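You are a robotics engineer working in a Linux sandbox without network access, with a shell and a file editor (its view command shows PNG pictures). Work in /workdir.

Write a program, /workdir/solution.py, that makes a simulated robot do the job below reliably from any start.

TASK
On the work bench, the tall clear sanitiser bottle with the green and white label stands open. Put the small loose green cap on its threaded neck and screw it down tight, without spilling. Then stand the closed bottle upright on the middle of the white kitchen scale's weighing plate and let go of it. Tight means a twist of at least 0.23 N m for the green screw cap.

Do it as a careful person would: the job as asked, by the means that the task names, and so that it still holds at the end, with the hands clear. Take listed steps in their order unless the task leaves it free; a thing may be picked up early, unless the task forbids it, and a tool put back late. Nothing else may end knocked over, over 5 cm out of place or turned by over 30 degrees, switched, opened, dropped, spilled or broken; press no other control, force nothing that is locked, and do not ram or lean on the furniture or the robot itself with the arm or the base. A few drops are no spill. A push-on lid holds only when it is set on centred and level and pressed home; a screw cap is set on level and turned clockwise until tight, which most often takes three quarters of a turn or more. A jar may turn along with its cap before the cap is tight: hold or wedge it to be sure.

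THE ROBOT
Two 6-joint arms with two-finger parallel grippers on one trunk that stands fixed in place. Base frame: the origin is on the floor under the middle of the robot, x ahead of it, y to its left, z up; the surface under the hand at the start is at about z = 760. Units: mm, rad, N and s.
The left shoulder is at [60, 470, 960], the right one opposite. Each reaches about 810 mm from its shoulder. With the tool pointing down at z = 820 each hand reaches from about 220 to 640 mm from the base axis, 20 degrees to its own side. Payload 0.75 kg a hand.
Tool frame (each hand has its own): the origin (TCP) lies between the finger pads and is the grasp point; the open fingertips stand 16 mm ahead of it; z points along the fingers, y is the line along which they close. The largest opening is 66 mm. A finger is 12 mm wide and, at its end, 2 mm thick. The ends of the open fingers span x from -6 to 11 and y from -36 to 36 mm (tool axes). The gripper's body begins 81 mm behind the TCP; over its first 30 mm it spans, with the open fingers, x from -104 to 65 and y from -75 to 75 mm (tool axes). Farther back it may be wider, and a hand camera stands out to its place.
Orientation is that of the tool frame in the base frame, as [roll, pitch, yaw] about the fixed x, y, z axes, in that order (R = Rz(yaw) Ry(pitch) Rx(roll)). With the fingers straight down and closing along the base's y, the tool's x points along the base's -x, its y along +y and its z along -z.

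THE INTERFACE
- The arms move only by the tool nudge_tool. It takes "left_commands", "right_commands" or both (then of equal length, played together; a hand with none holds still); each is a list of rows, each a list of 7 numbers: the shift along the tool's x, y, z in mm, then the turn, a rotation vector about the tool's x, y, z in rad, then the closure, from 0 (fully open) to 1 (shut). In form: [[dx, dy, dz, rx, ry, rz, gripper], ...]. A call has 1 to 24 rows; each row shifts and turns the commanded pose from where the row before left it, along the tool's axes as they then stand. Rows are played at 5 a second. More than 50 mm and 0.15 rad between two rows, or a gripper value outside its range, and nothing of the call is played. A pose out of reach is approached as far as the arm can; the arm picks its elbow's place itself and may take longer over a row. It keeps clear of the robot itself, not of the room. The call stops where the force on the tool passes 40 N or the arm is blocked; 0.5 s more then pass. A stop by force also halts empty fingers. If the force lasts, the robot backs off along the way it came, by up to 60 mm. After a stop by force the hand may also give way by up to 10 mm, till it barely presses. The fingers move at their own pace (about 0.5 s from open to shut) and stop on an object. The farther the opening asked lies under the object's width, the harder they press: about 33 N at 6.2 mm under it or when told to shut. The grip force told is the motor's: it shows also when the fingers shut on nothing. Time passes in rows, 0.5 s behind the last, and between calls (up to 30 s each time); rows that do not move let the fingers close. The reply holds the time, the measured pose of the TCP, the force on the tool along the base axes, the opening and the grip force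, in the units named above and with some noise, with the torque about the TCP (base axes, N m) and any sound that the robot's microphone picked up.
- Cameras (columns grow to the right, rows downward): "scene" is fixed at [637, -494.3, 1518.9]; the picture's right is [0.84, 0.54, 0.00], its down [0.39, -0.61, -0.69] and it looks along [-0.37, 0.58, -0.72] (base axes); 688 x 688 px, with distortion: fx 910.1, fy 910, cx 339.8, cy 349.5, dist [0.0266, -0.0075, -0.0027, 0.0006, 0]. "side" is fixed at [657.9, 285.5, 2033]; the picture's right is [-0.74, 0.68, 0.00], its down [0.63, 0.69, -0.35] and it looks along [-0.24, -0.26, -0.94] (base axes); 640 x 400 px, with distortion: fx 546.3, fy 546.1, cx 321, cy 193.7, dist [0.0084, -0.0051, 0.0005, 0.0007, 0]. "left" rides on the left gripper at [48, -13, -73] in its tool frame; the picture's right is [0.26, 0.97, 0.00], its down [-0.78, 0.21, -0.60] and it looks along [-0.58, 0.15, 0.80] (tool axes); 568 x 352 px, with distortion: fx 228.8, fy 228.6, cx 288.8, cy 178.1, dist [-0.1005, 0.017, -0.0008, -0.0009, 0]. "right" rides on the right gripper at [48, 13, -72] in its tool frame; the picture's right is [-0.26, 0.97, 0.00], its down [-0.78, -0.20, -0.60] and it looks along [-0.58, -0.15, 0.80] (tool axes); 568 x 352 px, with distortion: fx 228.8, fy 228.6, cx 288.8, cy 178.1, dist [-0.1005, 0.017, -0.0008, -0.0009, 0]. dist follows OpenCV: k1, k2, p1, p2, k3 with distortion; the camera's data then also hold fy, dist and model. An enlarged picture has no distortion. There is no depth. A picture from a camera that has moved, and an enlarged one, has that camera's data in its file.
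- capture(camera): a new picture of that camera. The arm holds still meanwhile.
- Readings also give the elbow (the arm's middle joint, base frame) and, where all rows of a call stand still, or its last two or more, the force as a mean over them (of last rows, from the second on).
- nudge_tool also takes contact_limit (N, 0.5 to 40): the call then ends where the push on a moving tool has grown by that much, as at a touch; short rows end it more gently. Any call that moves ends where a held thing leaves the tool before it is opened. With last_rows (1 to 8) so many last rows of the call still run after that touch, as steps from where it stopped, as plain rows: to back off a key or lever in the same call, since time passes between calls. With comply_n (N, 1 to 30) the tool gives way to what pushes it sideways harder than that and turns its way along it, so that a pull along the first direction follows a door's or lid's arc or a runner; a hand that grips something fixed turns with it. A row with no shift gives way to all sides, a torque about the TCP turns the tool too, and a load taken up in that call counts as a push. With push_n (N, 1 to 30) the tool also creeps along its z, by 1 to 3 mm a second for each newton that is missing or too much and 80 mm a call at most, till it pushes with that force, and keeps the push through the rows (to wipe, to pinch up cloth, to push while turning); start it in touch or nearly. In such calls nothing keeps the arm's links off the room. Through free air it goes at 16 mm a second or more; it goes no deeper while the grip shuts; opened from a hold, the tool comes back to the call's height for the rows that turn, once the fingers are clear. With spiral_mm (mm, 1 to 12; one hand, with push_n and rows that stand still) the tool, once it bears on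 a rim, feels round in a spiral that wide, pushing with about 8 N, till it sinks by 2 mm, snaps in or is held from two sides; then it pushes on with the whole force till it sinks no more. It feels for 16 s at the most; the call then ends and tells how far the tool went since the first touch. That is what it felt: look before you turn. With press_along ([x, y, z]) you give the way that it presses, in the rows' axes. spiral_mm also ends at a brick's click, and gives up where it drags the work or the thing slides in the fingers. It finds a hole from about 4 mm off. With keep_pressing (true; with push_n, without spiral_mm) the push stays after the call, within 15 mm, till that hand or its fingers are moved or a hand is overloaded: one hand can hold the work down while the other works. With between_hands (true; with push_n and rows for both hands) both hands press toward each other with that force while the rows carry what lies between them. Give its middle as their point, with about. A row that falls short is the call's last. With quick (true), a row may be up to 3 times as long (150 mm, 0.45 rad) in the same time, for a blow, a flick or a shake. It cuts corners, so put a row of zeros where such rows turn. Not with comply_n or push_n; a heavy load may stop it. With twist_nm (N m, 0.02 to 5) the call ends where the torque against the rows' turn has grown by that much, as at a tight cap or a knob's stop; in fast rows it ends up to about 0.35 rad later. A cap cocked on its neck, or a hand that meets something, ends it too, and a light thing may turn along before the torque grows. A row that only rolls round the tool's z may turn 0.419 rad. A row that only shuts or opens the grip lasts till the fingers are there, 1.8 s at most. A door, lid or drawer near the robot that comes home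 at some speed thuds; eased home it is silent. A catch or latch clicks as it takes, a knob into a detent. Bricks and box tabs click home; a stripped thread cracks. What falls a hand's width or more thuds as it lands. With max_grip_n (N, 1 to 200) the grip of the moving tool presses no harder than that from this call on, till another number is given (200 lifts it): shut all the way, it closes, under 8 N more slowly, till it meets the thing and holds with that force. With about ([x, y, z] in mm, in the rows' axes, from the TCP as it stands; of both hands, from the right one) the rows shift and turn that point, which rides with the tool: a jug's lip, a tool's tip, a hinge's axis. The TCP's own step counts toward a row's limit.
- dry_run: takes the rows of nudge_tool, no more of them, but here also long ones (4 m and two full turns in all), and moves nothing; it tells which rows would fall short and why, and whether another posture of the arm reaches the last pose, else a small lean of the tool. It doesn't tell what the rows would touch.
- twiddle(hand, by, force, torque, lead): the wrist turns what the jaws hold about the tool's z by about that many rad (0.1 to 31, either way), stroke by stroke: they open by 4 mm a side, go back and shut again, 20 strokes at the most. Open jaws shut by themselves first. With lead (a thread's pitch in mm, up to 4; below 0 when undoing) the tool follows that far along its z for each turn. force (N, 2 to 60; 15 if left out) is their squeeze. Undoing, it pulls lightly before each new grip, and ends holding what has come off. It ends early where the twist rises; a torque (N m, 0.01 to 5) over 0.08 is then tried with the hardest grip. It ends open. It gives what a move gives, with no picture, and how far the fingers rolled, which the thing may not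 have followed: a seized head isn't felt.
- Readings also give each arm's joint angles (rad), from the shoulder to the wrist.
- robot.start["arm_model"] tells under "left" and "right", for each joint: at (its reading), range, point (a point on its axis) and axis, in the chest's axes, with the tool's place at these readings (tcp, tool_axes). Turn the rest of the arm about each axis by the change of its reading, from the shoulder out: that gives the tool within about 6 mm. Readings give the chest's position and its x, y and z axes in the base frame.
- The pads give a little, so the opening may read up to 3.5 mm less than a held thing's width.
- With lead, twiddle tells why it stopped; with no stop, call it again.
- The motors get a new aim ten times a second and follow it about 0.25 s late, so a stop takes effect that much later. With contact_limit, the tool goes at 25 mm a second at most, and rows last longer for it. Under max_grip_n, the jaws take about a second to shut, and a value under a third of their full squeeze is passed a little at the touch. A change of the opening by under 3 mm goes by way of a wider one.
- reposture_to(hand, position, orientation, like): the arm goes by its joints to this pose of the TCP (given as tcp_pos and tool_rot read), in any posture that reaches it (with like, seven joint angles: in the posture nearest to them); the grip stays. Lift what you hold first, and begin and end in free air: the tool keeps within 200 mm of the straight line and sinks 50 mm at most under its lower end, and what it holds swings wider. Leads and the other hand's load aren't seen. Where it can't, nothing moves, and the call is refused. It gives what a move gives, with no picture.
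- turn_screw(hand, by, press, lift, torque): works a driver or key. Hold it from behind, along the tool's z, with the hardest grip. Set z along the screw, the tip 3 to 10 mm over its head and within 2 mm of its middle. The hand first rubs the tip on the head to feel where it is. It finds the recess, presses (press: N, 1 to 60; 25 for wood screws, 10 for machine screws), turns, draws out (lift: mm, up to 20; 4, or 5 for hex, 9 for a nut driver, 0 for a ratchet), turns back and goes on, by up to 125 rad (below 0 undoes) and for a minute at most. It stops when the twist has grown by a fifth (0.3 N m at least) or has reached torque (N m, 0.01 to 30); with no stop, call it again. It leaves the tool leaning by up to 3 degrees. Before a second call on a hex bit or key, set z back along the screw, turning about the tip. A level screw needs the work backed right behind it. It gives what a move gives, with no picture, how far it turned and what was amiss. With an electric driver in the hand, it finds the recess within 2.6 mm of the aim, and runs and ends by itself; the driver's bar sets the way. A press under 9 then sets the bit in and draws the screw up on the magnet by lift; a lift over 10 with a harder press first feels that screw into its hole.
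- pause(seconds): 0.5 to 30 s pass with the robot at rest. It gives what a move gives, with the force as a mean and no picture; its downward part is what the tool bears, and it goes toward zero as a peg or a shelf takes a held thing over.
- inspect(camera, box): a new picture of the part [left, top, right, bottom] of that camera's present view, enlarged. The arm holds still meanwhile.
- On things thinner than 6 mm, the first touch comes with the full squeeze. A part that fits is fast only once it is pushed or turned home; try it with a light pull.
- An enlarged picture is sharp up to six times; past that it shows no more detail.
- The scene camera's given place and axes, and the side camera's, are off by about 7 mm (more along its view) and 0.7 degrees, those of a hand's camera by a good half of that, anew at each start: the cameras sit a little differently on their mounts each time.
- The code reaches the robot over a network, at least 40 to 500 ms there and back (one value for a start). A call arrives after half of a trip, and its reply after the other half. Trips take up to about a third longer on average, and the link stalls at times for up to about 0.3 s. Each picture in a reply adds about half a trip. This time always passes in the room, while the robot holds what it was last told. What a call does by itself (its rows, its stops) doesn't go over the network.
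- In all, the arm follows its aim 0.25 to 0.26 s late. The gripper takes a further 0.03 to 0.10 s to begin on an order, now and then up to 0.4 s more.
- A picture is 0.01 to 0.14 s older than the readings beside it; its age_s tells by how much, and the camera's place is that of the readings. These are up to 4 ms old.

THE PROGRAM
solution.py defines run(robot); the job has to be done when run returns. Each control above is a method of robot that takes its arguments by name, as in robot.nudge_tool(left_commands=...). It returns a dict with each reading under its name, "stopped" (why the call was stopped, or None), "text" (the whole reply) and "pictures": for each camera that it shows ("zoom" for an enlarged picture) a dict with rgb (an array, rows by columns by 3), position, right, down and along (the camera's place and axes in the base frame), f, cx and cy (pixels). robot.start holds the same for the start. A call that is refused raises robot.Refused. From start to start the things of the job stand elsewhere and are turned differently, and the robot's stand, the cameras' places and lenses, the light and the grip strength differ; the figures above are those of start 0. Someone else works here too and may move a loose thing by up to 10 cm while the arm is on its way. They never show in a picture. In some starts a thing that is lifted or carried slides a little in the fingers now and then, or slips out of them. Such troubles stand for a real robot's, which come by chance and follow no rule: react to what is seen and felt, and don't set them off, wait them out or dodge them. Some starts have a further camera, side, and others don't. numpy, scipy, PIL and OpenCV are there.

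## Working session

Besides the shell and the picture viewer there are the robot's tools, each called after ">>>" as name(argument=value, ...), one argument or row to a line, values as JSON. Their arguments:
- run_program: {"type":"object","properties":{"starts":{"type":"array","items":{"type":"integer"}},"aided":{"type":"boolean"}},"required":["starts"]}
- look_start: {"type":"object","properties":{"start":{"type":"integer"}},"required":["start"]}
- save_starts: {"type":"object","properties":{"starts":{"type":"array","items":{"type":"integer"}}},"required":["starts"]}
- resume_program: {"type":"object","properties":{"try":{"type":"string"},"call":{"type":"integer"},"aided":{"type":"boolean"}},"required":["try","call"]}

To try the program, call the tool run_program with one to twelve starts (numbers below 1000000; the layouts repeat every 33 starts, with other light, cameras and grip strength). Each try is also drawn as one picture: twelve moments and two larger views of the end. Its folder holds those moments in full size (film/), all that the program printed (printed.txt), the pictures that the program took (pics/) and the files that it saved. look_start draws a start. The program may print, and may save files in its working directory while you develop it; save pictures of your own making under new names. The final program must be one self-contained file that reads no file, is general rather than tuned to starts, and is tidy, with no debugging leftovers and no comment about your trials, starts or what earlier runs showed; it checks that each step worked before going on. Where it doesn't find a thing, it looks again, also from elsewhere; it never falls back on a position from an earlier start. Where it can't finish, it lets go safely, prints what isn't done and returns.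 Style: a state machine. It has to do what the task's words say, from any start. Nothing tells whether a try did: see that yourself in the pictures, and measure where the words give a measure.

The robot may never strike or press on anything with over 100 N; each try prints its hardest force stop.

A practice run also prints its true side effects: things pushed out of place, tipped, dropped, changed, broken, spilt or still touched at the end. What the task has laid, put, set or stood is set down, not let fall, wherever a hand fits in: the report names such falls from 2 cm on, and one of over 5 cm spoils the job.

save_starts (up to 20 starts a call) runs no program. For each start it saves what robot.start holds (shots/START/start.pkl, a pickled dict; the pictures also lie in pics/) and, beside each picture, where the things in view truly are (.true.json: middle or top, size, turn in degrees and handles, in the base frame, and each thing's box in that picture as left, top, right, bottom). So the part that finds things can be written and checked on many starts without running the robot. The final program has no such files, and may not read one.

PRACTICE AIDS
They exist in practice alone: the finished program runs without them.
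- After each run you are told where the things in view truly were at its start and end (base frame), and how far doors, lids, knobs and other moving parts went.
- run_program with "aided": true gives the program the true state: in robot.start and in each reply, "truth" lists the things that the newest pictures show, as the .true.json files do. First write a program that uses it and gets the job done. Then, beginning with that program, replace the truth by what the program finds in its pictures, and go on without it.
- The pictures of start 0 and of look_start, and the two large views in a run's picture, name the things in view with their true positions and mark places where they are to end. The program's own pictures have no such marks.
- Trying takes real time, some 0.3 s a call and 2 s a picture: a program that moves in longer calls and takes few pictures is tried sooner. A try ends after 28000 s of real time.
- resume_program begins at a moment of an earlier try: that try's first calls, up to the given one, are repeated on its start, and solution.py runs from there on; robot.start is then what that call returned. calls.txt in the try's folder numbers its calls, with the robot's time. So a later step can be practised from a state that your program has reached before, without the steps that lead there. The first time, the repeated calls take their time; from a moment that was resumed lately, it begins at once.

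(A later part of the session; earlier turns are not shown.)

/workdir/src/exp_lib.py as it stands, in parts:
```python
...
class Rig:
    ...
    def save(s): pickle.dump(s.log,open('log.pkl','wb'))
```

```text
truly, parts that move: kitchen scale tare button slides from 0 (shut) to 2 (open) mm: -0 at the start, -0 to -0 on the way, -0 at the end; pink spray button slides from 0 (shut) to 5 (open) mm: -0 at the start, -0 to -0 on the way, -0 at the end; small orange pump slides from 0 (shut) to 6 (open) mm: -0 at the start, -0 to -0 on the way, -0 at the end; white spray button slides from 0 (shut) to 5 (open) mm: -0 at the start, -0 to -0 on the way, -0 at the end; large white pump head slides from 0 (shut) to 14 (open) mm: -0 at the start, -0 to -0 on the way, -0 at the end; blue spray button slides from 0 (shut) to 5 (open) mm: -0 at the start, -0 to -0 on the way, -0 at the end
The cap is firm at a twist of 0.40 N m, after 366 degrees.
Done: the closed bottle stands 3 mm from the middle of the weighing plate.

start 127: the program ran to its end; ended at 176 s after 178 calls; force stops 0; side effects: none; picture: runs/023_start127/film.png
truly, at the start (base frame, mm): sanitiser refill bottle middle [347.0, -32.0, 848.0], turned -5.0 degrees; kitchen scale pan top [470.0, 112.0, 778.0], turned 180.0 degrees; small orange pump middle [575.0, -215.0, 871.0], slid to -0.0 (shut 0.0, open 6.0); green screw cap middle [430.0, -190.0, 768.0], turned 180.0 degrees; white spray button middle [570.0, -300.0, 871.0], slid to -0.0 (shut 0.0, open 5.0); pink spray button middle [570.0, -130.0, 871.0], slid to -0.0 (shut 0.0, open 5.0); clear spray cover middle [570.0, -300.0, 867.0], turned 165.0 degrees; clear spray cover middle [570.0, -130.0, 867.0], turned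 -170.0 degrees; orange pump top middle [570.0, -215.0, 812.0], turned 4.0 degrees; kitchen scale tare button middle [415.0, 216.0, 779.0], slid to -0.0 (shut 0.0, open 2.0); white spray top middle [570.0, -300.0, 813.0], turned 165.0 degrees; pink spray top middle [570.0, -130.0, 813.0], turned -170.0 degrees; kitchen scale middle [470.0, 130.0, 769.0], turned 180.0 degrees; large white pump head middle [581.0, -440.0, 992.0], slid to -0.0 (shut 0.0, open 14.0); small orange-topped lotion bottle middle [570.0, -215.0, 805.0], turned 4.0 degrees; small white-topped spray bottle middle [570.0, -300.0, 805.0], turned 165.0 degrees
truly, at the end (base frame, mm): sanitiser refill bottle middle [474.0, 109.0, 866.0], turned -4.0 degrees; kitchen scale pan top [470.0, 112.0, 778.0], turned 180.0 degrees; green screw cap middle [474.0, 109.0, 948.0], turned -145.0 degrees; kitchen scale tare button middle [415.0, 216.0, 779.0], slid to -0.0 (shut 0.0, open 2.0); kitchen scale middle [470.0, 130.0, 769.0], turned 180.0 degrees; large white pump head middle [581.0, -440.0, 992.0], slid to -0.0 (shut 0.0, open 14.0); white spray button middle [570.0, -300.0, 871.0], slid to -0.0 (shut 0.0, open 5.0); clear spray cover middle [570.0, -300.0, 867.0], turned 165.0 degrees; small orange pump middle [575.0, -215.0, 871.0], slid to -0.0 (shut 0.0, open 6.0); white spray top middle [570.0, -300.0, 813.0], turned 165.0 degrees; large white pump top middle [585.0, -445.0, 869.0], turned -146.0 degrees; orange pump top middle [570.0, -215.0, 812.0], turned 4.0 degrees; pink spray button middle [570.0, -130.0, 871.0], slid to -0.0 (shut 0.0, open 5.0); clear spray cover middle [570.0, -130.0, 867.0], turned -170.0 degrees; small white-topped spray bottle middle [570.0, -300.0, 805.0], turned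 165.0 degrees; pink spray top middle [570.0, -130.0, 813.0], turned -170.0 degrees
truly, parts that move: small orange pump slides from 0 (shut) to 6 (open) mm: -0 at the start, -0 to -0 on the way, -0 at the end; white spray button slides from 0 (shut) to 5 (open) mm: -0 at the start, -0 to -0 on the way, -0 at the end; pink spray button slides from 0 (shut) to 5 (open) mm: -0 at the start, -0 to -0 on the way, -0 at the end; kitchen scale tare button slides from 0 (shut) to 2 (open) mm: -0 at the start, -0 to -0 on the way, -0 at the end; large white pump head slides from 0 (shut) to 14 (open) mm: -0 at the start, -0 to -0 on the way, -0 at the end; blue spray button slides from 0 (shut) to 5 (open) mm: -0 at the start, -0 to -0 on the way, -0 at the end
The cap is firm at a twist of 0.33 N m, after 404 degrees.
Done: the closed bottle stands 4 mm from the middle of the weighing plate.

start 128: the program ran to its end; ended at 177 s after 170 calls; force stops 0; side effects: none; picture: runs/023_start128/film.png
truly, at the start (base frame, mm): sanitiser refill bottle middle [475.0, -88.0, 848.0], turned 133.0 degrees; kitchen scale pan top [470.0, 112.0, 778.0], turned 180.0 degrees; kitchen scale tare button middle [415.0, 216.0, 779.0], slid to -0.0 (shut 0.0, open 2.0); kitchen scale middle [470.0, 130.0, 769.0], turned 180.0 degrees; green screw cap middle [430.0, -190.0, 768.0], turned 180.0 degrees; small orange pump middle [575.0, -215.0, 871.0], slid to -0.0 (shut 0.0, open 6.0); pink spray button middle [570.0, -130.0, 871.0], slid to -0.0 (shut 0.0, open 5.0); clear spray cover middle [570.0, -130.0, 867.0], turned -170.0 degrees; white spray button middle [570.0, -300.0, 871.0], slid to -0.0 (shut 0.0, open 5.0); clear spray cover middle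 [570.0, -300.0, 867.0], turned 165.0 degrees; orange pump top middle [570.0, -215.0, 812.0], turned 4.0 degrees; pink spray top middle [570.0, -130.0, 813.0], turned -170.0 degrees; white spray top middle [570.0, -300.0, 813.0], turned 165.0 degrees; small orange-topped lotion bottle middle [570.0, -215.0, 805.0], turned 4.0 degrees; small pink-topped spray bottle middle [570.0, -130.0, 805.0], turned -170.0 degrees; large white pump top middle [585.0, -445.0, 869.0], turned -146.0 degrees
truly, at the end (base frame, mm): sanitiser refill bottle middle [467.0, 110.0, 866.0], turned 132.0 degrees; kitchen scale pan top [470.0, 112.0, 778.0], turned 180.0 degrees; green screw cap middle [467.0, 110.0, 948.0], turned -151.0 degrees; kitchen scale tare button middle [415.0, 216.0, 779.0], slid to -0.0 (shut 0.0, open 2.0); kitchen scale middle [470.0, 130.0, 769.0], turned 180.0 degrees; large white pump head middle [581.0, -440.0, 992.0], slid to -0.0 (shut 0.0, open 14.0); white spray button middle [570.0, -300.0, 871.0], slid to -0.0 (shut 0.0, open 5.0); clear spray cover middle [570.0, -300.0, 867.0], turned 165.0 degrees; small orange pump middle [575.0, -215.0, 871.0], slid to -0.0 (shut 0.0, open 6.0); large white pump top middle [585.0, -445.0, 869.0], turned -146.0 degrees; white spray top middle [570.0, -300.0, 813.0], turned 165.0 degrees; orange pump top middle [570.0, -215.0, 812.0], turned 4.0 degrees; pink spray button middle [570.0, -130.0, 871.0], slid to -0.0 (shut 0.0, open 5.0); clear spray cover middle [570.0, -130.0, 867.0], turned -170.0 degrees; small white-topped spray bottle middle [570.0, -300.0, 805.0], turned 165.0 degrees; pink spray top middle [570.0, -130.0, 813.0], turned -170.0 degrees
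truly, parts that move: kitchen scale tare button slides from 0 (shut) to 2 (open) mm: -0 at the start, -0 to -0 on the way, -0 at the end; small orange pump slides from 0 (shut) to 6 (open) mm: -0 at the start, -0 to -0 on the way, -0 at the end; pink spray button slides from 0 (shut) to 5 (open) mm: -0 at the start, -0 to -0 on the way, -0 at the end; white spray button slides from 0 (shut) to 5 (open) mm: -0 at the start, -0 to -0 on the way, -0 at the end; large white pump head slides from 0 (shut) to 14 (open) mm: -0 at the start, -0 to -0 on the way, -0 at the end; blue spray button slides from 0 (shut) to 5 (open) mm: -0 at the start, -0 to -0 on the way, -0 at the end
The cap is firm at a twist of 0.42 N m, after 368 degrees.
Done: the closed bottle stands 3 mm from the middle of the weighing plate.

start 129: the program ran to its end; ended at 184 s after 169 calls; force stops 0; side effects: none; picture: runs/023_start129/film.png
truly, at the start (base frame, mm): sanitiser refill bottle middle [515.0, -22.0, 848.0], turned -30.0 degrees; kitchen scale pan top [520.0, 162.0, 778.0], turned 180.0 degrees; green screw cap middle [480.0, -140.0, 768.0], turned 180.0 degrees; kitchen scale tare button middle [465.0, 266.0, 779.0], slid to -0.0 (shut 0.0, open 2.0); kitchen scale middle [520.0, 180.0, 769.0], turned 180.0 degrees; pink spray button middle [620.0, -80.0, 871.0], slid to -0.0 (shut 0.0, open 5.0); clear spray cover middle [620.0, -80.0, 867.0], turned -170.0 degrees; small orange pump middle [625.0, -165.0, 871.0], slid to -0.0 (shut 0.0, open 6.0); orange pump top middle [620.0, -165.0, 812.0], turned 4.0 degrees; pink spray top middle [620.0, -80.0, 813.0], turned -170.0 degrees; white spray button middle [620.0, -250.0, 871.0], slid to -0.0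 (shut 0.0, open 5.0); clear spray cover middle [620.0, -250.0, 867.0], turned 165.0 degrees; white spray top middle [620.0, -250.0, 813.0], turned 165.0 degrees; small orange-topped lotion bottle middle [620.0, -165.0, 805.0], turned 4.0 degrees; small pink-topped spray bottle middle [620.0, -80.0, 805.0], turned -170.0 degrees; small white-topped spray bottle middle [620.0, -250.0, 805.0], turned 165.0 degrees
truly, at the end (base frame, mm): sanitiser refill bottle middle [520.0, 159.0, 866.0], turned -30.0 degrees; kitchen scale pan top [520.0, 162.0, 778.0], turned 180.0 degrees; green screw cap middle [520.0, 159.0, 948.0], turned -174.0 degrees; kitchen scale tare button middle [465.0, 266.0, 779.0], slid to -0.0 (shut 0.0, open 2.0); kitchen scale middle [520.0, 180.0, 769.0], turned 180.0 degrees; large white pump head middle [631.0, -390.0, 992.0], slid to -0.0 (shut 0.0, open 14.0); large white pump top middle [635.0, -395.0, 869.0], turned -146.0 degrees; white spray button middle [620.0, -250.0, 871.0], slid to -0.0 (shut 0.0, open 5.0); clear spray cover middle [620.0, -250.0, 867.0], turned 165.0 degrees; white spray top middle [620.0, -250.0, 813.0], turned 165.0 degrees; blue spray button middle [770.0, 40.0, 871.0], slid to -0.0 (shut 0.0, open 5.0); clear spray cover middle [770.0, 40.0, 867.0], turned 180.0 degrees; small orange pump middle [625.0, -165.0, 871.0], slid to -0.0 (shut 0.0, open 6.0); blue spray top middle [770.0, 40.0, 813.0], turned 180.0 degrees; large white-topped pump bottle middle [635.0, -395.0, 858.0], turned -146.0 degrees; orange pump top middle [620.0, -165.0, 812.0], turned 4.0 degrees
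truly, parts that move: kitchen scale tare button slides from 0 (shut) to 2 (open) mm: -0 at the start, -0 to -0 on the way, -0 at the end; pink spray button slides from 0 (shut) to 5 (open) mm: -0 at the start, -0 to -0 on the way, -0 at the end; small orange pump slides from 0 (shut) to 6 (open) mm: -0 at the start, -0 to -0 on the way, -0 at the end; white spray button slides from 0 (shut) to 5 (open) mm: -0 at the start, -0 to -0 on the way, -0 at the end; large white pump head slides from 0 (shut) to 14 (open) mm: -0 at the start, -0 to -0 on the way, -0 at the end; blue spray button slides from 0 (shut) to 5 (open) mm: -0 at the start, -0 to -0 on the way, -0 at the end
The cap is firm at a twist of 0.40 N m, after 365 degrees.
Done: the closed bottle stands 3 mm from the middle of the weighing plate.

start 130: the program ran to its end; ended at 160 s after 163 calls; force stops 0; side effects: none; picture: runs/023_start130/film.png
truly, at the start (base frame, mm): sanitiser refill bottle middle [452.0, -90.0, 848.0], turned 148.0 degrees; kitchen scale pan top [470.0, 112.0, 778.0], turned 180.0 degrees; kitchen scale tare button middle [415.0, 216.0, 779.0], slid to -0.0 (shut 0.0, open 2.0); pink spray button middle [570.0, -130.0, 871.0], slid to -0.0 (shut 0.0, open 5.0); green screw cap middle [430.0, -190.0, 768.0], turned 180.0 degrees; clear spray cover middle [570.0, -130.0, 867.0], turned -170.0 degrees; small orange pump middle [575.0, -215.0, 871.0], slid to -0.0 (shut 0.0, open 6.0); kitchen scale middle [470.0, 130.0, 769.0], turned 180.0 degrees; pink spray top middle [570.0, -130.0, 813.0], turned -170.0 degrees; white spray button middle [570.0, -300.0, 871.0], slid to -0.0 (shut 0.0, open 5.0); clear spray cover middle [570.0, -300.0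, 867.0], turned 165.0 degrees; orange pump top middle [570.0, -215.0, 812.0], turned 4.0 degrees; white spray top middle [570.0, -300.0, 813.0], turned 165.0 degrees; small orange-topped lotion bottle middle [570.0, -215.0, 805.0], turned 4.0 degrees; small pink-topped spray bottle middle [570.0, -130.0, 805.0], turned -170.0 degrees; small white-topped spray bottle middle [570.0, -300.0, 805.0], turned 165.0 degrees
truly, at the end (base frame, mm): sanitiser refill bottle middle [479.0, 110.0, 866.0], turned 146.0 degrees; kitchen scale pan top [470.0, 112.0, 778.0], turned 180.0 degrees; green screw cap middle [479.0, 110.0, 948.0], turned -152.0 degrees; kitchen scale tare button middle [415.0, 216.0, 779.0], slid to -0.0 (shut 0.0, open 2.0); kitchen scale middle [470.0, 130.0, 769.0], turned 180.0 degrees; large white pump head middle [581.0, -440.0, 992.0], slid to -0.0 (shut 0.0, open 14.0); white spray button middle [570.0, -300.0, 871.0], slid to -0.0 (shut 0.0, open 5.0); clear spray cover middle [570.0, -300.0, 867.0], turned 165.0 degrees; small orange pump middle [575.0, -215.0, 871.0], slid to -0.0 (shut 0.0, open 6.0); white spray top middle [570.0, -300.0, 813.0], turned 165.0 degrees; large white pump top middle [585.0, -445.0, 869.0], turned -146.0 degrees; orange pump top middle [570.0, -215.0, 812.0], turned 4.0 degrees; pink spray button middle [570.0, -130.0, 871.0], slid to -0.0 (shut 0.0, open 5.0); clear spray cover middle [570.0, -130.0, 867.0], turned -170.0 degrees; small white-topped spray bottle middle [570.0, -300.0, 805.0], turned 165.0 degrees; pink spray top middle [570.0, -130.0, 813.0], turned -170.0 degrees
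truly, parts that move: kitchen scale tare button slides from 0 (shut) to 2 (open) mm: -0 at the start, -0 to -0 on the way, -0 at the end; pink spray button slides from 0 (shut) to 5 (open) mm: -0 at the start, -0 to -0 on the way, -0 at the end; small orange pump slides from 0 (shut) to 6 (open) mm: -0 at the start, -0 to -0 on the way, -0 at the end; white spray button slides from 0 (shut) to 5 (open) mm: -0 at the start, -0 to -0 on the way, -0 at the end; large white pump head slides from 0 (shut) to 14 (open) mm: -0 at the start, -0 to -0 on the way, -0 at the end; blue spray button slides from 0 (shut) to 5 (open) mm: -0 at the start, -0 to -0 on the way, -0 at the end
The cap is firm at a twist of 0.36 N m, after 358 degrees.
Done: the closed bottle stands 9 mm from the middle of the weighing plate.

start 131: the program ran to its end; ended at 334 s after 274 calls; force stops 0; side effects: none; picture: runs/023_start131/film.png
truly, at the start (base frame, mm): sanitiser refill bottle middle [352.0, -38.0, 848.0], turned -107.0 degrees; kitchen scale pan top [470.0, 112.0, 778.0], turned 180.0 degrees; small orange pump middle [575.0, -215.0, 871.0], slid to -0.0 (shut 0.0, open 6.0); white spray button middle [570.0, -300.0, 871.0], slid to -0.0 (shut 0.0, open 5.0); clear spray cover middle [570.0, -300.0, 867.0], turned 165.0 degrees; large white pump head middle [581.0, -440.0, 992.0], slid to -0.0 (shut 0.0, open 14.0); pink spray button middle [570.0, -130.0, 871.0], slid to -0.0 (shut 0.0, open 5.0); clear spray cover middle [570.0, -130.0, 867.0], turned -170.0 degrees; green screw cap middle [430.0, -190.0, 768.0], turned 180.0 degrees; orange pump top middle [570.0, -215.0, 812.0], turned 4.0 degrees; white spray top middle [570.0, -300.0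, 813.0], turned 165.0 degrees; pink spray top middle [570.0, -130.0, 813.0], turned -170.0 degrees; large white pump top middle [585.0, -445.0, 869.0], turned -146.0 degrees; small orange-topped lotion bottle middle [570.0, -215.0, 805.0], turned 4.0 degrees; kitchen scale tare button middle [415.0, 216.0, 779.0], slid to -0.0 (shut 0.0, open 2.0); small white-topped spray bottle middle [570.0, -300.0, 805.0], turned 165.0 degrees
truly, at the end (base frame, mm): sanitiser refill bottle middle [471.0, 111.0, 866.0], turned -114.0 degrees; kitchen scale pan top [470.0, 112.0, 778.0], turned 180.0 degrees; green screw cap middle [471.0, 111.0, 948.0], turned 150.0 degrees; kitchen scale tare button middle [415.0, 216.0, 779.0], slid to -0.0 (shut 0.0, open 2.0); kitchen scale middle [470.0, 130.0, 769.0], turned 180.0 degrees; pink spray button middle [570.0, -130.0, 871.0], slid to -0.0 (shut 0.0, open 5.0); clear spray cover middle [570.0, -130.0, 867.0], turned -170.0 degrees; pink spray top middle [570.0, -130.0, 813.0], turned -170.0 degrees; small orange pump middle [575.0, -215.0, 871.0], slid to -0.0 (shut 0.0, open 6.0); blue spray button middle [720.0, -10.0, 871.0], slid to -0.0 (shut 0.0, open 5.0); clear spray cover middle [720.0, -10.0, 867.0], turned 180.0 degrees; orange pump top middle [570.0, -215.0, 812.0], turned 4.0 degrees; blue spray top middle [720.0, -10.0, 813.0], turned 180.0 degrees; white spray button middle [570.0, -300.0, 871.0], slid to -0.0 (shut 0.0, open 5.0); clear spray cover middle [570.0, -300.0, 867.0], turned 165.0 degrees; small pink-topped spray bottle middle [570.0, -130.0, 805.0], turned -170.0 degrees
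truly, parts that move: small orange pump slides from 0 (shut) to 6 (open) mm: -0 at the start, -0 to -0 on the way, -0 at the end; white spray button slides from 0 (shut) to 5 (open) mm: -0 at the start, -0 to -0 on the way, -0 at the end; large white pump head slides from 0 (shut) to 14 (open) mm: -0 at the start, -0 to -0 on the way, -0 at the end; pink spray button slides from 0 (shut) to 5 (open) mm: -0 at the start, -0 to -0 on the way, -0 at the end; kitchen scale tare button slides from 0 (shut) to 2 (open) mm: -0 at the start, -0 to -0 on the way, -0 at the end; blue spray button slides from 0 (shut) to 5 (open) mm: -0 at the start, -0 to -0 on the way, -0 at the end
shift_bottle: stopped in row 1 (left hand): the held thing left the tool; the commanded pose is now the measured one
shift_bottle: stopped in row 1 (left hand): the held thing left the tool; the commanded pose is now the measured one
shift_bottle: stopped in row 1 (left hand): the held thing left the tool; the commanded pose is now the measured one
The cap is firm at a twist of 0.36 N m, after 352 degrees.
carry_bottle: stopped in row 1 (left hand): the held thing left the tool; the commanded pose is now the measured one
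Done: the closed bottle stands 1 mm from the middle of the weighing plate.
```

```bash
cd /workdir && cmp solution.py final_v1.py && echo same && ls runs | tail -14 && ls runs/023_start131 && grep -n -i -E "truth|open\(|pickle|DEV|start ?[0-9]+" solution.py | head
```

```text
same
022_start112
022_start113
023_start120
023_start121
023_start122
023_start123
023_start124
023_start125
023_start126
023_start127
023_start128
023_start129
023_start130
023_start131
calls.txt
film
film.png
pics
printed.txt
solution.py
```

View /workdir/runs/023_start131/film.png

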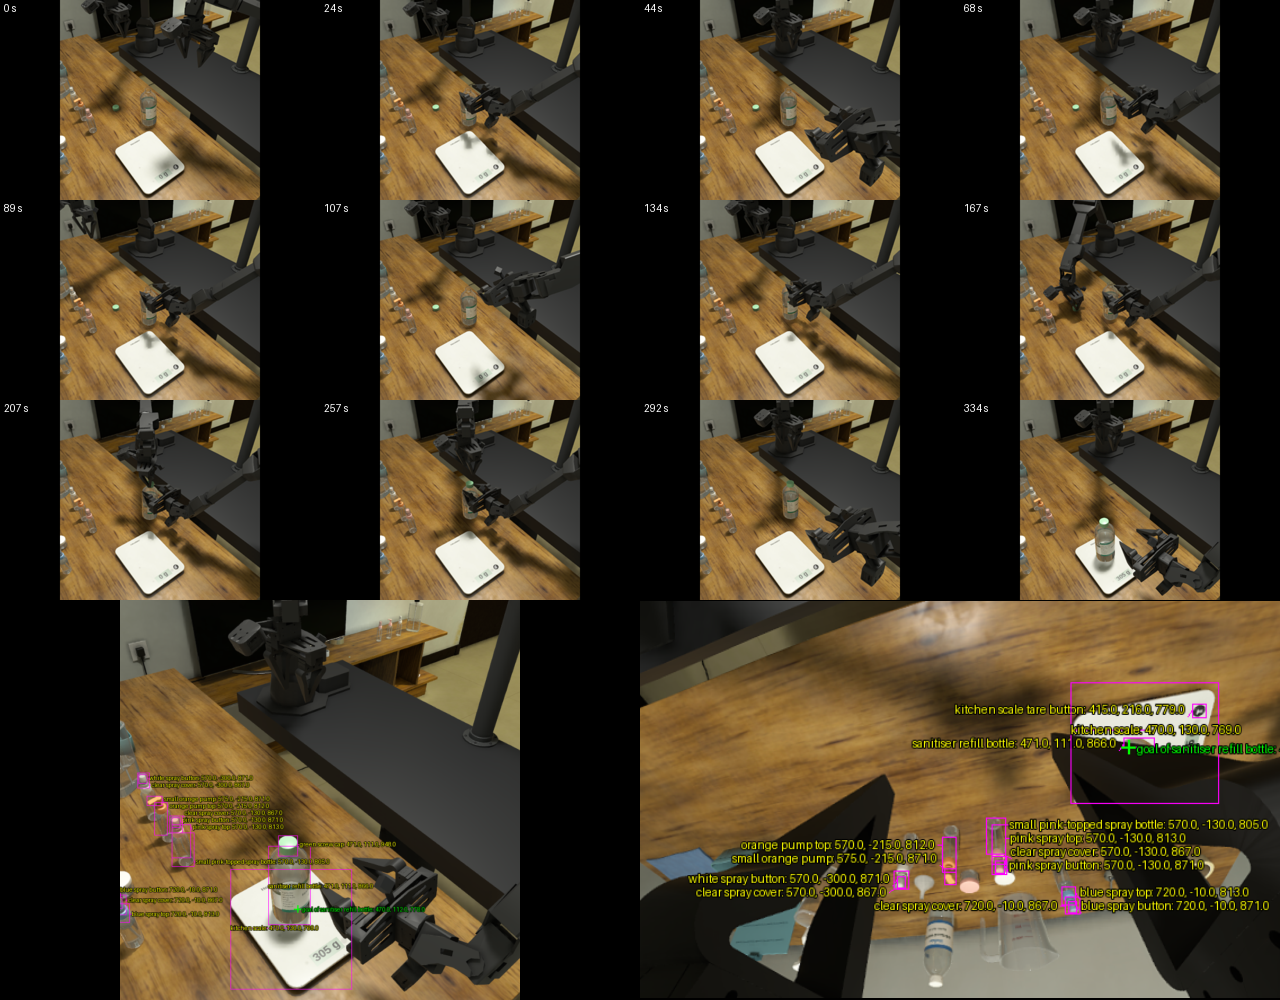

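```bash
cd /workdir && ls runs/023_start120/film && python3 - <<'E'
from PIL import Image, ImageDraw
import glob
ims=[]
for s in range(120,132):
    im=Image.open(f'runs/023_start{s}/film.png').convert('RGB').crop((120,600,520,1000))
    ImageDraw.Draw(im).text((5,5),str(s),fill=(255,255,0))
    ims.append(im)
sheet=Image.new('RGB',(1600,1200))
for i,im in enumerate(ims): sheet.paste(im,((i%4)*400,(i//4)*400))
sheet.save('ends_023.png')
E
for s in $(seq 120 131); do echo "== $s"; cat runs/023_start$s/printed.txt; done
```

```text
00_0s.png
01_17s.png
02_28s.png
03_46s.png
04_64s.png
05_74s.png
06_92s.png
07_103s.png
08_123s.png
09_138s.png
10_147s.png
11_158s.png
== 120
The cap is firm at a twist of 0.38 N m, after 355 degrees.
Done: the closed bottle stands 3 mm from the middle of the weighing plate.
== 121
The cap is firm at a twist of 0.46 N m, after 356 degrees.
Done: the closed bottle stands 3 mm from the middle of the weighing plate.
== 122
The cap is firm at a twist of 0.36 N m, after 380 degrees.
Done: the closed bottle stands 4 mm from the middle of the weighing plate.
== 123
The cap is firm at a twist of 0.41 N m, after 356 degrees.
carry_bottle: the bottle is not in the hand
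start_over: stopped in row 1 (left hand): the held thing left the tool; the commanded pose is now the measured one
Done: the closed bottle stands 6 mm from the middle of the weighing plate.
== 124
The cap is firm at a twist of 0.38 N m, after 359 degrees.
Done: the closed bottle stands 3 mm from the middle of the weighing plate.
== 125
The cap is firm at a twist of 0.42 N m, after 352 degrees.
Done: the closed bottle stands 7 mm from the middle of the weighing plate.
== 126
The cap is firm at a twist of 0.40 N m, after 366 degrees.
Done: the closed bottle stands 3 mm from the middle of the weighing plate.
== 127
The cap is firm at a twist of 0.33 N m, after 404 degrees.
Done: the closed bottle stands 4 mm from the middle of the weighing plate.
== 128
The cap is firm at a twist of 0.42 N m, after 368 degrees.
Done: the closed bottle stands 3 mm from the middle of the weighing plate.
== 129
The cap is firm at a twist of 0.40 N m, after 365 degrees.
Done: the closed bottle stands 3 mm from the middle of the weighing plate.
== 130
The cap is firm at a twist of 0.36 N m, after 358 degrees.
Done: the closed bottle stands 9 mm from the middle of the weighing plate.
== 131
shift_bottle: stopped in row 1 (left hand): the held thing left the tool; the commanded pose is now the measured one
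shift_bottle: stopped in row 1 (left hand): the held thing left the tool; the commanded pose is now the measured one
shift_bottle: stopped in row 1 (left hand): the held thing left the tool; the commanded pose is now the measured one
The cap is firm at a twist of 0.36 N m, after 352 degrees.
carry_bottle: stopped in row 1 (left hand): the held thing left the tool; the commanded pose is now the measured one
Done: the closed bottle stands 1 mm from the middle of the weighing plate.
```

View /workdir/ends_023.png

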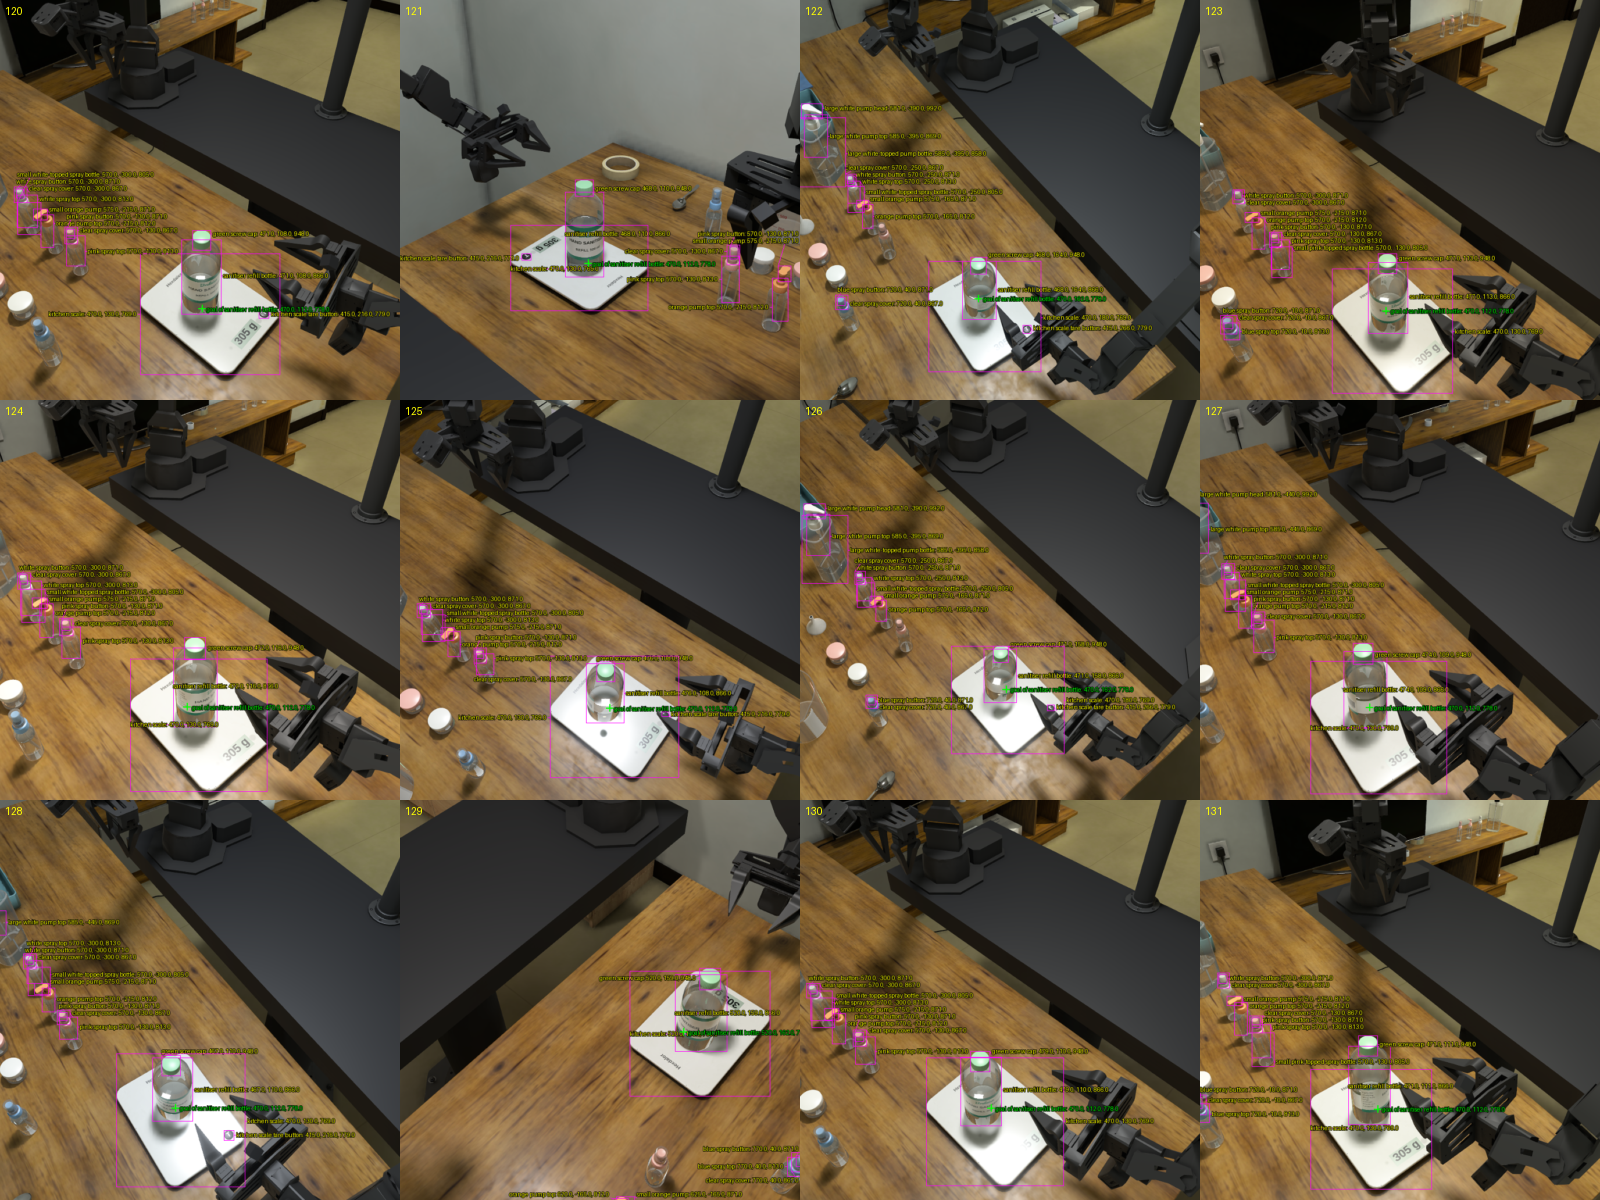

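```bash
cd /workdir && python3 - <<'E'
from PIL import Image
import glob
f=sorted(glob.glob('runs/023_start125/film/*.png'))
print(f)
ims=[Image.open(p).convert('RGB') for p in (f[0],f[5],f[-1])]
print(ims[0].size)
w,h=ims[0].size
sheet=Image.new('RGB',(w*3,h))
for i,im in enumerate(ims): sheet.paste(im,(i*w,0))
sheet.save('spot_125.png')
E
```

```text
['runs/023_start125/film/00_0s.png', 'runs/023_start125/film/01_18s.png', 'runs/023_start125/film/02_28s.png', 'runs/023_start125/film/03_44s.png', 'runs/023_start125/film/04_62s.png', 'runs/023_start125/film/05_80s.png', 'runs/023_start125/film/06_91s.png', 'runs/023_start125/film/07_109s.png', 'runs/023_start125/film/08_129s.png', 'runs/023_start125/film/09_150s.png', 'runs/023_start125/film/10_160s.png', 'runs/023_start125/film/11_171s.png']
(640, 400)
```

View /workdir/spot_125.png

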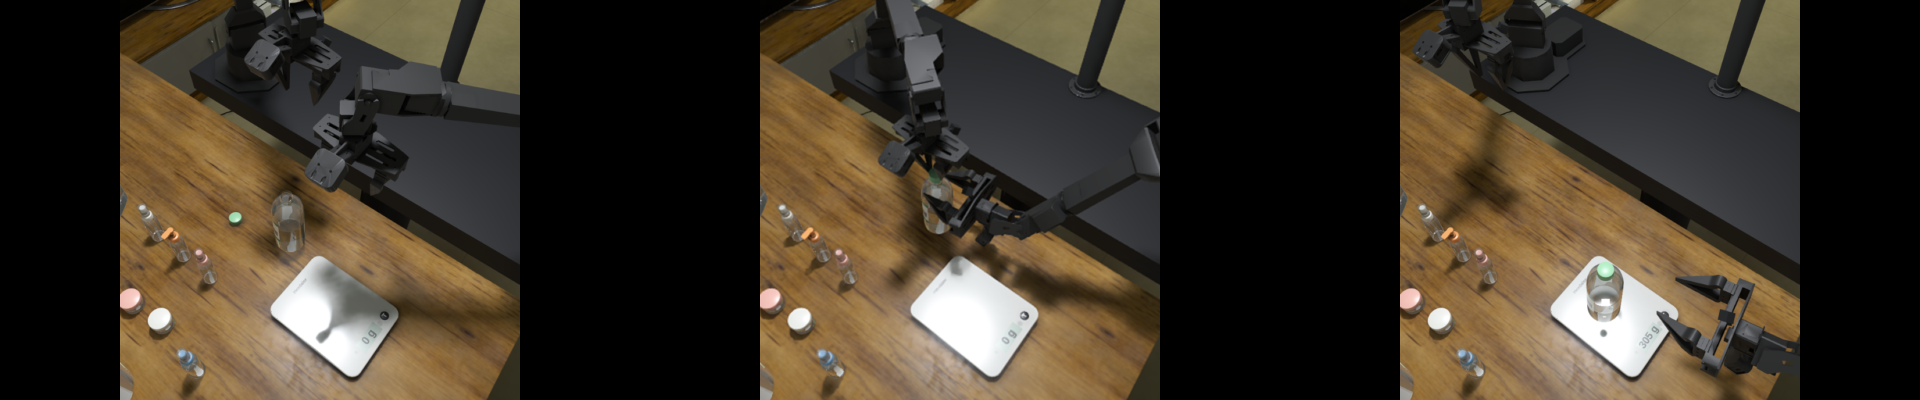

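>>> run_program(
  starts=[2001,2002,2003,2004,2005,2006,2007,2008,2009,2010,2011,2012],
)

```text
start 2001: the program ran to its end; ended at 165 s after 159 calls; force stops 0; side effects: none; picture: runs/024_start2001/film.png
truly, at the start (base frame, mm): sanitiser refill bottle middle [344.0, -67.0, 848.0], turned 157.0 degrees; kitchen scale pan top [470.0, 112.0, 778.0], turned 180.0 degrees; green screw cap middle [430.0, -190.0, 768.0], turned 180.0 degrees; pink spray button middle [570.0, -130.0, 871.0], slid to -0.0 (shut 0.0, open 5.0); clear spray cover middle [570.0, -130.0, 867.0], turned -170.0 degrees; small orange pump middle [575.0, -215.0, 871.0], slid to -0.0 (shut 0.0, open 6.0); pink spray top middle [570.0, -130.0, 813.0], turned -170.0 degrees; orange pump top middle [570.0, -215.0, 812.0], turned 4.0 degrees; white spray button middle [570.0, -300.0, 871.0], slid to -0.0 (shut 0.0, open 5.0); clear spray cover middle [570.0, -300.0, 867.0], turned 165.0 degrees; white spray top middle [570.0, -300.0, 813.0], turned 165.0 degrees; small pink-topped spray bottle middle [570.0, -130.0, 805.0], turned -170.0 degrees; small orange-topped lotion bottle middle [570.0, -215.0, 805.0], turned 4.0 degrees; kitchen scale tare button middle [415.0, 216.0, 779.0], slid to -0.0 (shut 0.0, open 2.0); kitchen scale middle [470.0, 130.0, 769.0], turned 180.0 degrees; small white-topped spray bottle middle [570.0, -300.0, 805.0], turned 165.0 degrees
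truly, at the end (base frame, mm): sanitiser refill bottle middle [479.0, 110.0, 866.0], turned 156.0 degrees; kitchen scale pan top [470.0, 112.0, 778.0], turned 180.0 degrees; green screw cap middle [479.0, 110.0, 948.0], turned -96.0 degrees; kitchen scale tare button middle [415.0, 216.0, 779.0], slid to -0.0 (shut 0.0, open 2.0); kitchen scale middle [470.0, 130.0, 769.0], turned 180.0 degrees; large white pump head middle [581.0, -440.0, 992.0], slid to -0.0 (shut 0.0, open 14.0); white spray button middle [570.0, -300.0, 871.0], slid to -0.0 (shut 0.0, open 5.0); clear spray cover middle [570.0, -300.0, 867.0], turned 165.0 degrees; small orange pump middle [575.0, -215.0, 871.0], slid to -0.0 (shut 0.0, open 6.0); white spray top middle [570.0, -300.0, 813.0], turned 165.0 degrees; large white pump top middle [585.0, -445.0, 869.0], turned -146.0 degrees; orange pump top middle [570.0, -215.0, 812.0], turned 4.0 degrees; pink spray button middle [570.0, -130.0, 871.0], slid to -0.0 (shut 0.0, open 5.0); clear spray cover middle [570.0, -130.0, 867.0], turned -170.0 degrees; small white-topped spray bottle middle [570.0, -300.0, 805.0], turned 165.0 degrees; pink spray top middle [570.0, -130.0, 813.0], turned -170.0 degrees
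truly, parts that move: pink spray button slides from 0 (shut) to 5 (open) mm: -0 at the start, -0 to -0 on the way, -0 at the end; small orange pump slides from 0 (shut) to 6 (open) mm: -0 at the start, -0 to -0 on the way, -0 at the end; white spray button slides from 0 (shut) to 5 (open) mm: -0 at the start, -0 to -0 on the way, -0 at the end; kitchen scale tare button slides from 0 (shut) to 2 (open) mm: -0 at the start, -0 to -0 on the way, -0 at the end; large white pump head slides from 0 (shut) to 14 (open) mm: -0 at the start, -0 to -0 on the way, -0 at the end; blue spray button slides from 0 (shut) to 5 (open) mm: -0 at the start, -0 to -0 on the way, -0 at the end
The cap is firm at a twist of 0.40 N m, after 354 degrees.
Done: the closed bottle stands 9 mm from the middle of the weighing plate.

start 2002: the program ran to its end; ended at 249 s after 249 calls; force stops 0; side effects: none; picture: runs/024_start2002/film.png
truly, at the start (base frame, mm): sanitiser refill bottle middle [434.0, -52.0, 848.0], turned -35.0 degrees; kitchen scale pan top [470.0, 112.0, 778.0], turned 180.0 degrees; kitchen scale tare button middle [415.0, 216.0, 779.0], slid to -0.0 (shut 0.0, open 2.0); kitchen scale middle [470.0, 130.0, 769.0], turned 180.0 degrees; green screw cap middle [430.0, -190.0, 768.0], turned 180.0 degrees; pink spray button middle [570.0, -130.0, 871.0], slid to -0.0 (shut 0.0, open 5.0); clear spray cover middle [570.0, -130.0, 867.0], turned -170.0 degrees; small orange pump middle [575.0, -215.0, 871.0], slid to -0.0 (shut 0.0, open 6.0); pink spray top middle [570.0, -130.0, 813.0], turned -170.0 degrees; white spray button middle [570.0, -300.0, 871.0], slid to -0.0 (shut 0.0, open 5.0); orange pump top middle [570.0, -215.0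, 812.0], turned 4.0 degrees; clear spray cover middle [570.0, -300.0, 867.0], turned 165.0 degrees; white spray top middle [570.0, -300.0, 813.0], turned 165.0 degrees; large white pump head middle [581.0, -440.0, 992.0], slid to -0.0 (shut 0.0, open 14.0); small orange-topped lotion bottle middle [570.0, -215.0, 805.0], turned 4.0 degrees; small pink-topped spray bottle middle [570.0, -130.0, 805.0], turned -170.0 degrees
truly, at the end (base frame, mm): sanitiser refill bottle middle [470.0, 116.0, 866.0], turned -35.0 degrees; kitchen scale pan top [470.0, 112.0, 778.0], turned 180.0 degrees; green screw cap middle [470.0, 116.0, 948.0], turned 148.0 degrees; kitchen scale tare button middle [415.0, 216.0, 779.0], slid to -0.0 (shut 0.0, open 2.0); kitchen scale middle [470.0, 130.0, 769.0], turned 180.0 degrees; large white pump head middle [581.0, -440.0, 992.0], slid to -0.0 (shut 0.0, open 14.0); white spray button middle [570.0, -300.0, 871.0], slid to -0.0 (shut 0.0, open 5.0); clear spray cover middle [570.0, -300.0, 867.0], turned 165.0 degrees; small orange pump middle [575.0, -215.0, 871.0], slid to -0.0 (shut 0.0, open 6.0); white spray top middle [570.0, -300.0, 813.0], turned 165.0 degrees; large white pump top middle [585.0, -445.0, 869.0], turned -146.0 degrees; orange pump top middle [570.0, -215.0, 812.0], turned 4.0 degrees; pink spray button middle [570.0, -130.0, 871.0], slid to -0.0 (shut 0.0, open 5.0); clear spray cover middle [570.0, -130.0, 867.0], turned -170.0 degrees; small white-topped spray bottle middle [570.0, -300.0, 805.0], turned 165.0 degrees; pink spray top middle [570.0, -130.0, 813.0], turned -170.0 degrees
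truly, parts that move: kitchen scale tare button slides from 0 (shut) to 2 (open) mm: -0 at the start, -0 to -0 on the way, -0 at the end; pink spray button slides from 0 (shut) to 5 (open) mm: -0 at the start, -0 to -0 on the way, -0 at the end; small orange pump slides from 0 (shut) to 6 (open) mm: -0 at the start, -0 to -0 on the way, -0 at the end; white spray button slides from 0 (shut) to 5 (open) mm: -0 at the start, -0 to -0 on the way, -0 at the end; large white pump head slides from 0 (shut) to 14 (open) mm: -0 at the start, -0 to -0 on the way, -0 at the end; blue spray button slides from 0 (shut) to 5 (open) mm: -0 at the start, -0 to -0 on the way, -0 at the end
set_cap_on: the cap does not go onto the neck
The cap is firm at a twist of 0.45 N m, after 356 degrees.
Done: the closed bottle stands 4 mm from the middle of the weighing plate.

start 2003: the program ran to its end; ended at 192 s after 168 calls; force stops 0; side effects: none; picture: runs/024_start2003/film.png
truly, at the start (base frame, mm): sanitiser refill bottle middle [411.0, -61.0, 848.0], turned -95.0 degrees; kitchen scale pan top [470.0, 162.0, 778.0], turned 180.0 degrees; white spray button middle [570.0, -250.0, 871.0], slid to -0.0 (shut 0.0, open 5.0); clear spray cover middle [570.0, -250.0, 867.0], turned 165.0 degrees; small orange pump middle [575.0, -165.0, 871.0], slid to -0.0 (shut 0.0, open 6.0); large white pump head middle [581.0, -390.0, 992.0], slid to -0.0 (shut 0.0, open 14.0); white spray top middle [570.0, -250.0, 813.0], turned 165.0 degrees; orange pump top middle [570.0, -165.0, 812.0], turned 4.0 degrees; green screw cap middle [430.0, -140.0, 768.0], turned 180.0 degrees; kitchen scale middle [470.0, 180.0, 769.0], turned 180.0 degrees; pink spray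 button middle [570.0, -80.0, 871.0], slid to -0.0 (shut 0.0, open 5.0); kitchen scale tare button middle [415.0, 266.0, 779.0], slid to -0.0 (shut 0.0, open 2.0); clear spray cover middle [570.0, -80.0, 867.0], turned -170.0 degrees; large white pump top middle [585.0, -395.0, 869.0], turned -146.0 degrees; pink spray top middle [570.0, -80.0, 813.0], turned -170.0 degrees; small white-topped spray bottle middle [570.0, -250.0, 805.0], turned 165.0 degrees
truly, at the end (base frame, mm): sanitiser refill bottle middle [470.0, 162.0, 866.0], turned -95.0 degrees; kitchen scale pan top [470.0, 162.0, 778.0], turned 180.0 degrees; green screw cap middle [470.0, 162.0, 948.0], turned 175.0 degrees; kitchen scale tare button middle [415.0, 266.0, 779.0], slid to -0.0 (shut 0.0, open 2.0); kitchen scale middle [470.0, 180.0, 769.0], turned 180.0 degrees; large white pump head middle [581.0, -390.0, 992.0], slid to -0.0 (shut 0.0, open 14.0); large white pump top middle [585.0, -395.0, 869.0], turned -146.0 degrees; white spray button middle [570.0, -250.0, 871.0], slid to -0.0 (shut 0.0, open 5.0); clear spray cover middle [570.0, -250.0, 867.0], turned 165.0 degrees; white spray top middle [570.0, -250.0, 813.0], turned 165.0 degrees; small orange pump middle [575.0, -165.0, 871.0], slid to -0.0 (shut 0.0, open 6.0); large white-topped pump bottle middle [585.0, -395.0, 858.0], turned -146.0 degrees; orange pump top middle [570.0, -165.0, 812.0], turned 4.0 degrees; small white-topped spray bottle middle [570.0, -250.0, 805.0], turned 165.0 degrees; blue spray button middle [720.0, 40.0, 871.0], slid to -0.0 (shut 0.0, open 5.0); clear spray cover middle [720.0, 40.0, 867.0], turned 180.0 degrees
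truly, parts that move: white spray button slides from 0 (shut) to 5 (open) mm: -0 at the start, -0 to -0 on the way, -0 at the end; small orange pump slides from 0 (shut) to 6 (open) mm: -0 at the start, -0 to -0 on the way, -0 at the end; large white pump head slides from 0 (shut) to 14 (open) mm: -0 at the start, -0 to -0 on the way, -0 at the end; pink spray button slides from 0 (shut) to 5 (open) mm: -0 at the start, -0 to -0 on the way, -0 at the end; kitchen scale tare button slides from 0 (shut) to 2 (open) mm: -0 at the start, -0 to -0 on the way, -0 at the end; blue spray button slides from 0 (shut) to 5 (open) mm: -0 at the start, -0 to -0 on the way, -0 at the end
The cap is firm at a twist of 0.40 N m, after 364 degrees.
Done: the closed bottle stands 1 mm from the middle of the weighing plate.

start 2004: the program ran to its end; ended at 182 s after 180 calls; force stops 0; side effects: none; picture: runs/024_start2004/film.png
truly, at the start (base frame, mm): sanitiser refill bottle middle [347.0, -138.0, 848.0], turned 172.0 degrees; kitchen scale pan top [470.0, 112.0, 778.0], turned 180.0 degrees; kitchen scale middle [470.0, 130.0, 769.0], turned 180.0 degrees; kitchen scale tare button middle [415.0, 216.0, 779.0], slid to -0.0 (shut 0.0, open 2.0); pink spray button middle [570.0, -130.0, 871.0], slid to -0.0 (shut 0.0, open 5.0); clear spray cover middle [570.0, -130.0, 867.0], turned -170.0 degrees; green screw cap middle [430.0, -190.0, 768.0], turned 180.0 degrees; pink spray top middle [570.0, -130.0, 813.0], turned -170.0 degrees; small pink-topped spray bottle middle [570.0, -130.0, 805.0], turned -170.0 degrees; large white pump head middle [581.0, -440.0, 992.0], slid to -0.0 (shut 0.0, open 14.0); small orange pump middle [575.0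, -215.0, 871.0], slid to -0.0 (shut 0.0, open 6.0); white spray button middle [570.0, -300.0, 871.0], slid to -0.0 (shut 0.0, open 5.0); clear spray cover middle [570.0, -300.0, 867.0], turned 165.0 degrees; orange pump top middle [570.0, -215.0, 812.0], turned 4.0 degrees; white spray top middle [570.0, -300.0, 813.0], turned 165.0 degrees; small orange-topped lotion bottle middle [570.0, -215.0, 805.0], turned 4.0 degrees
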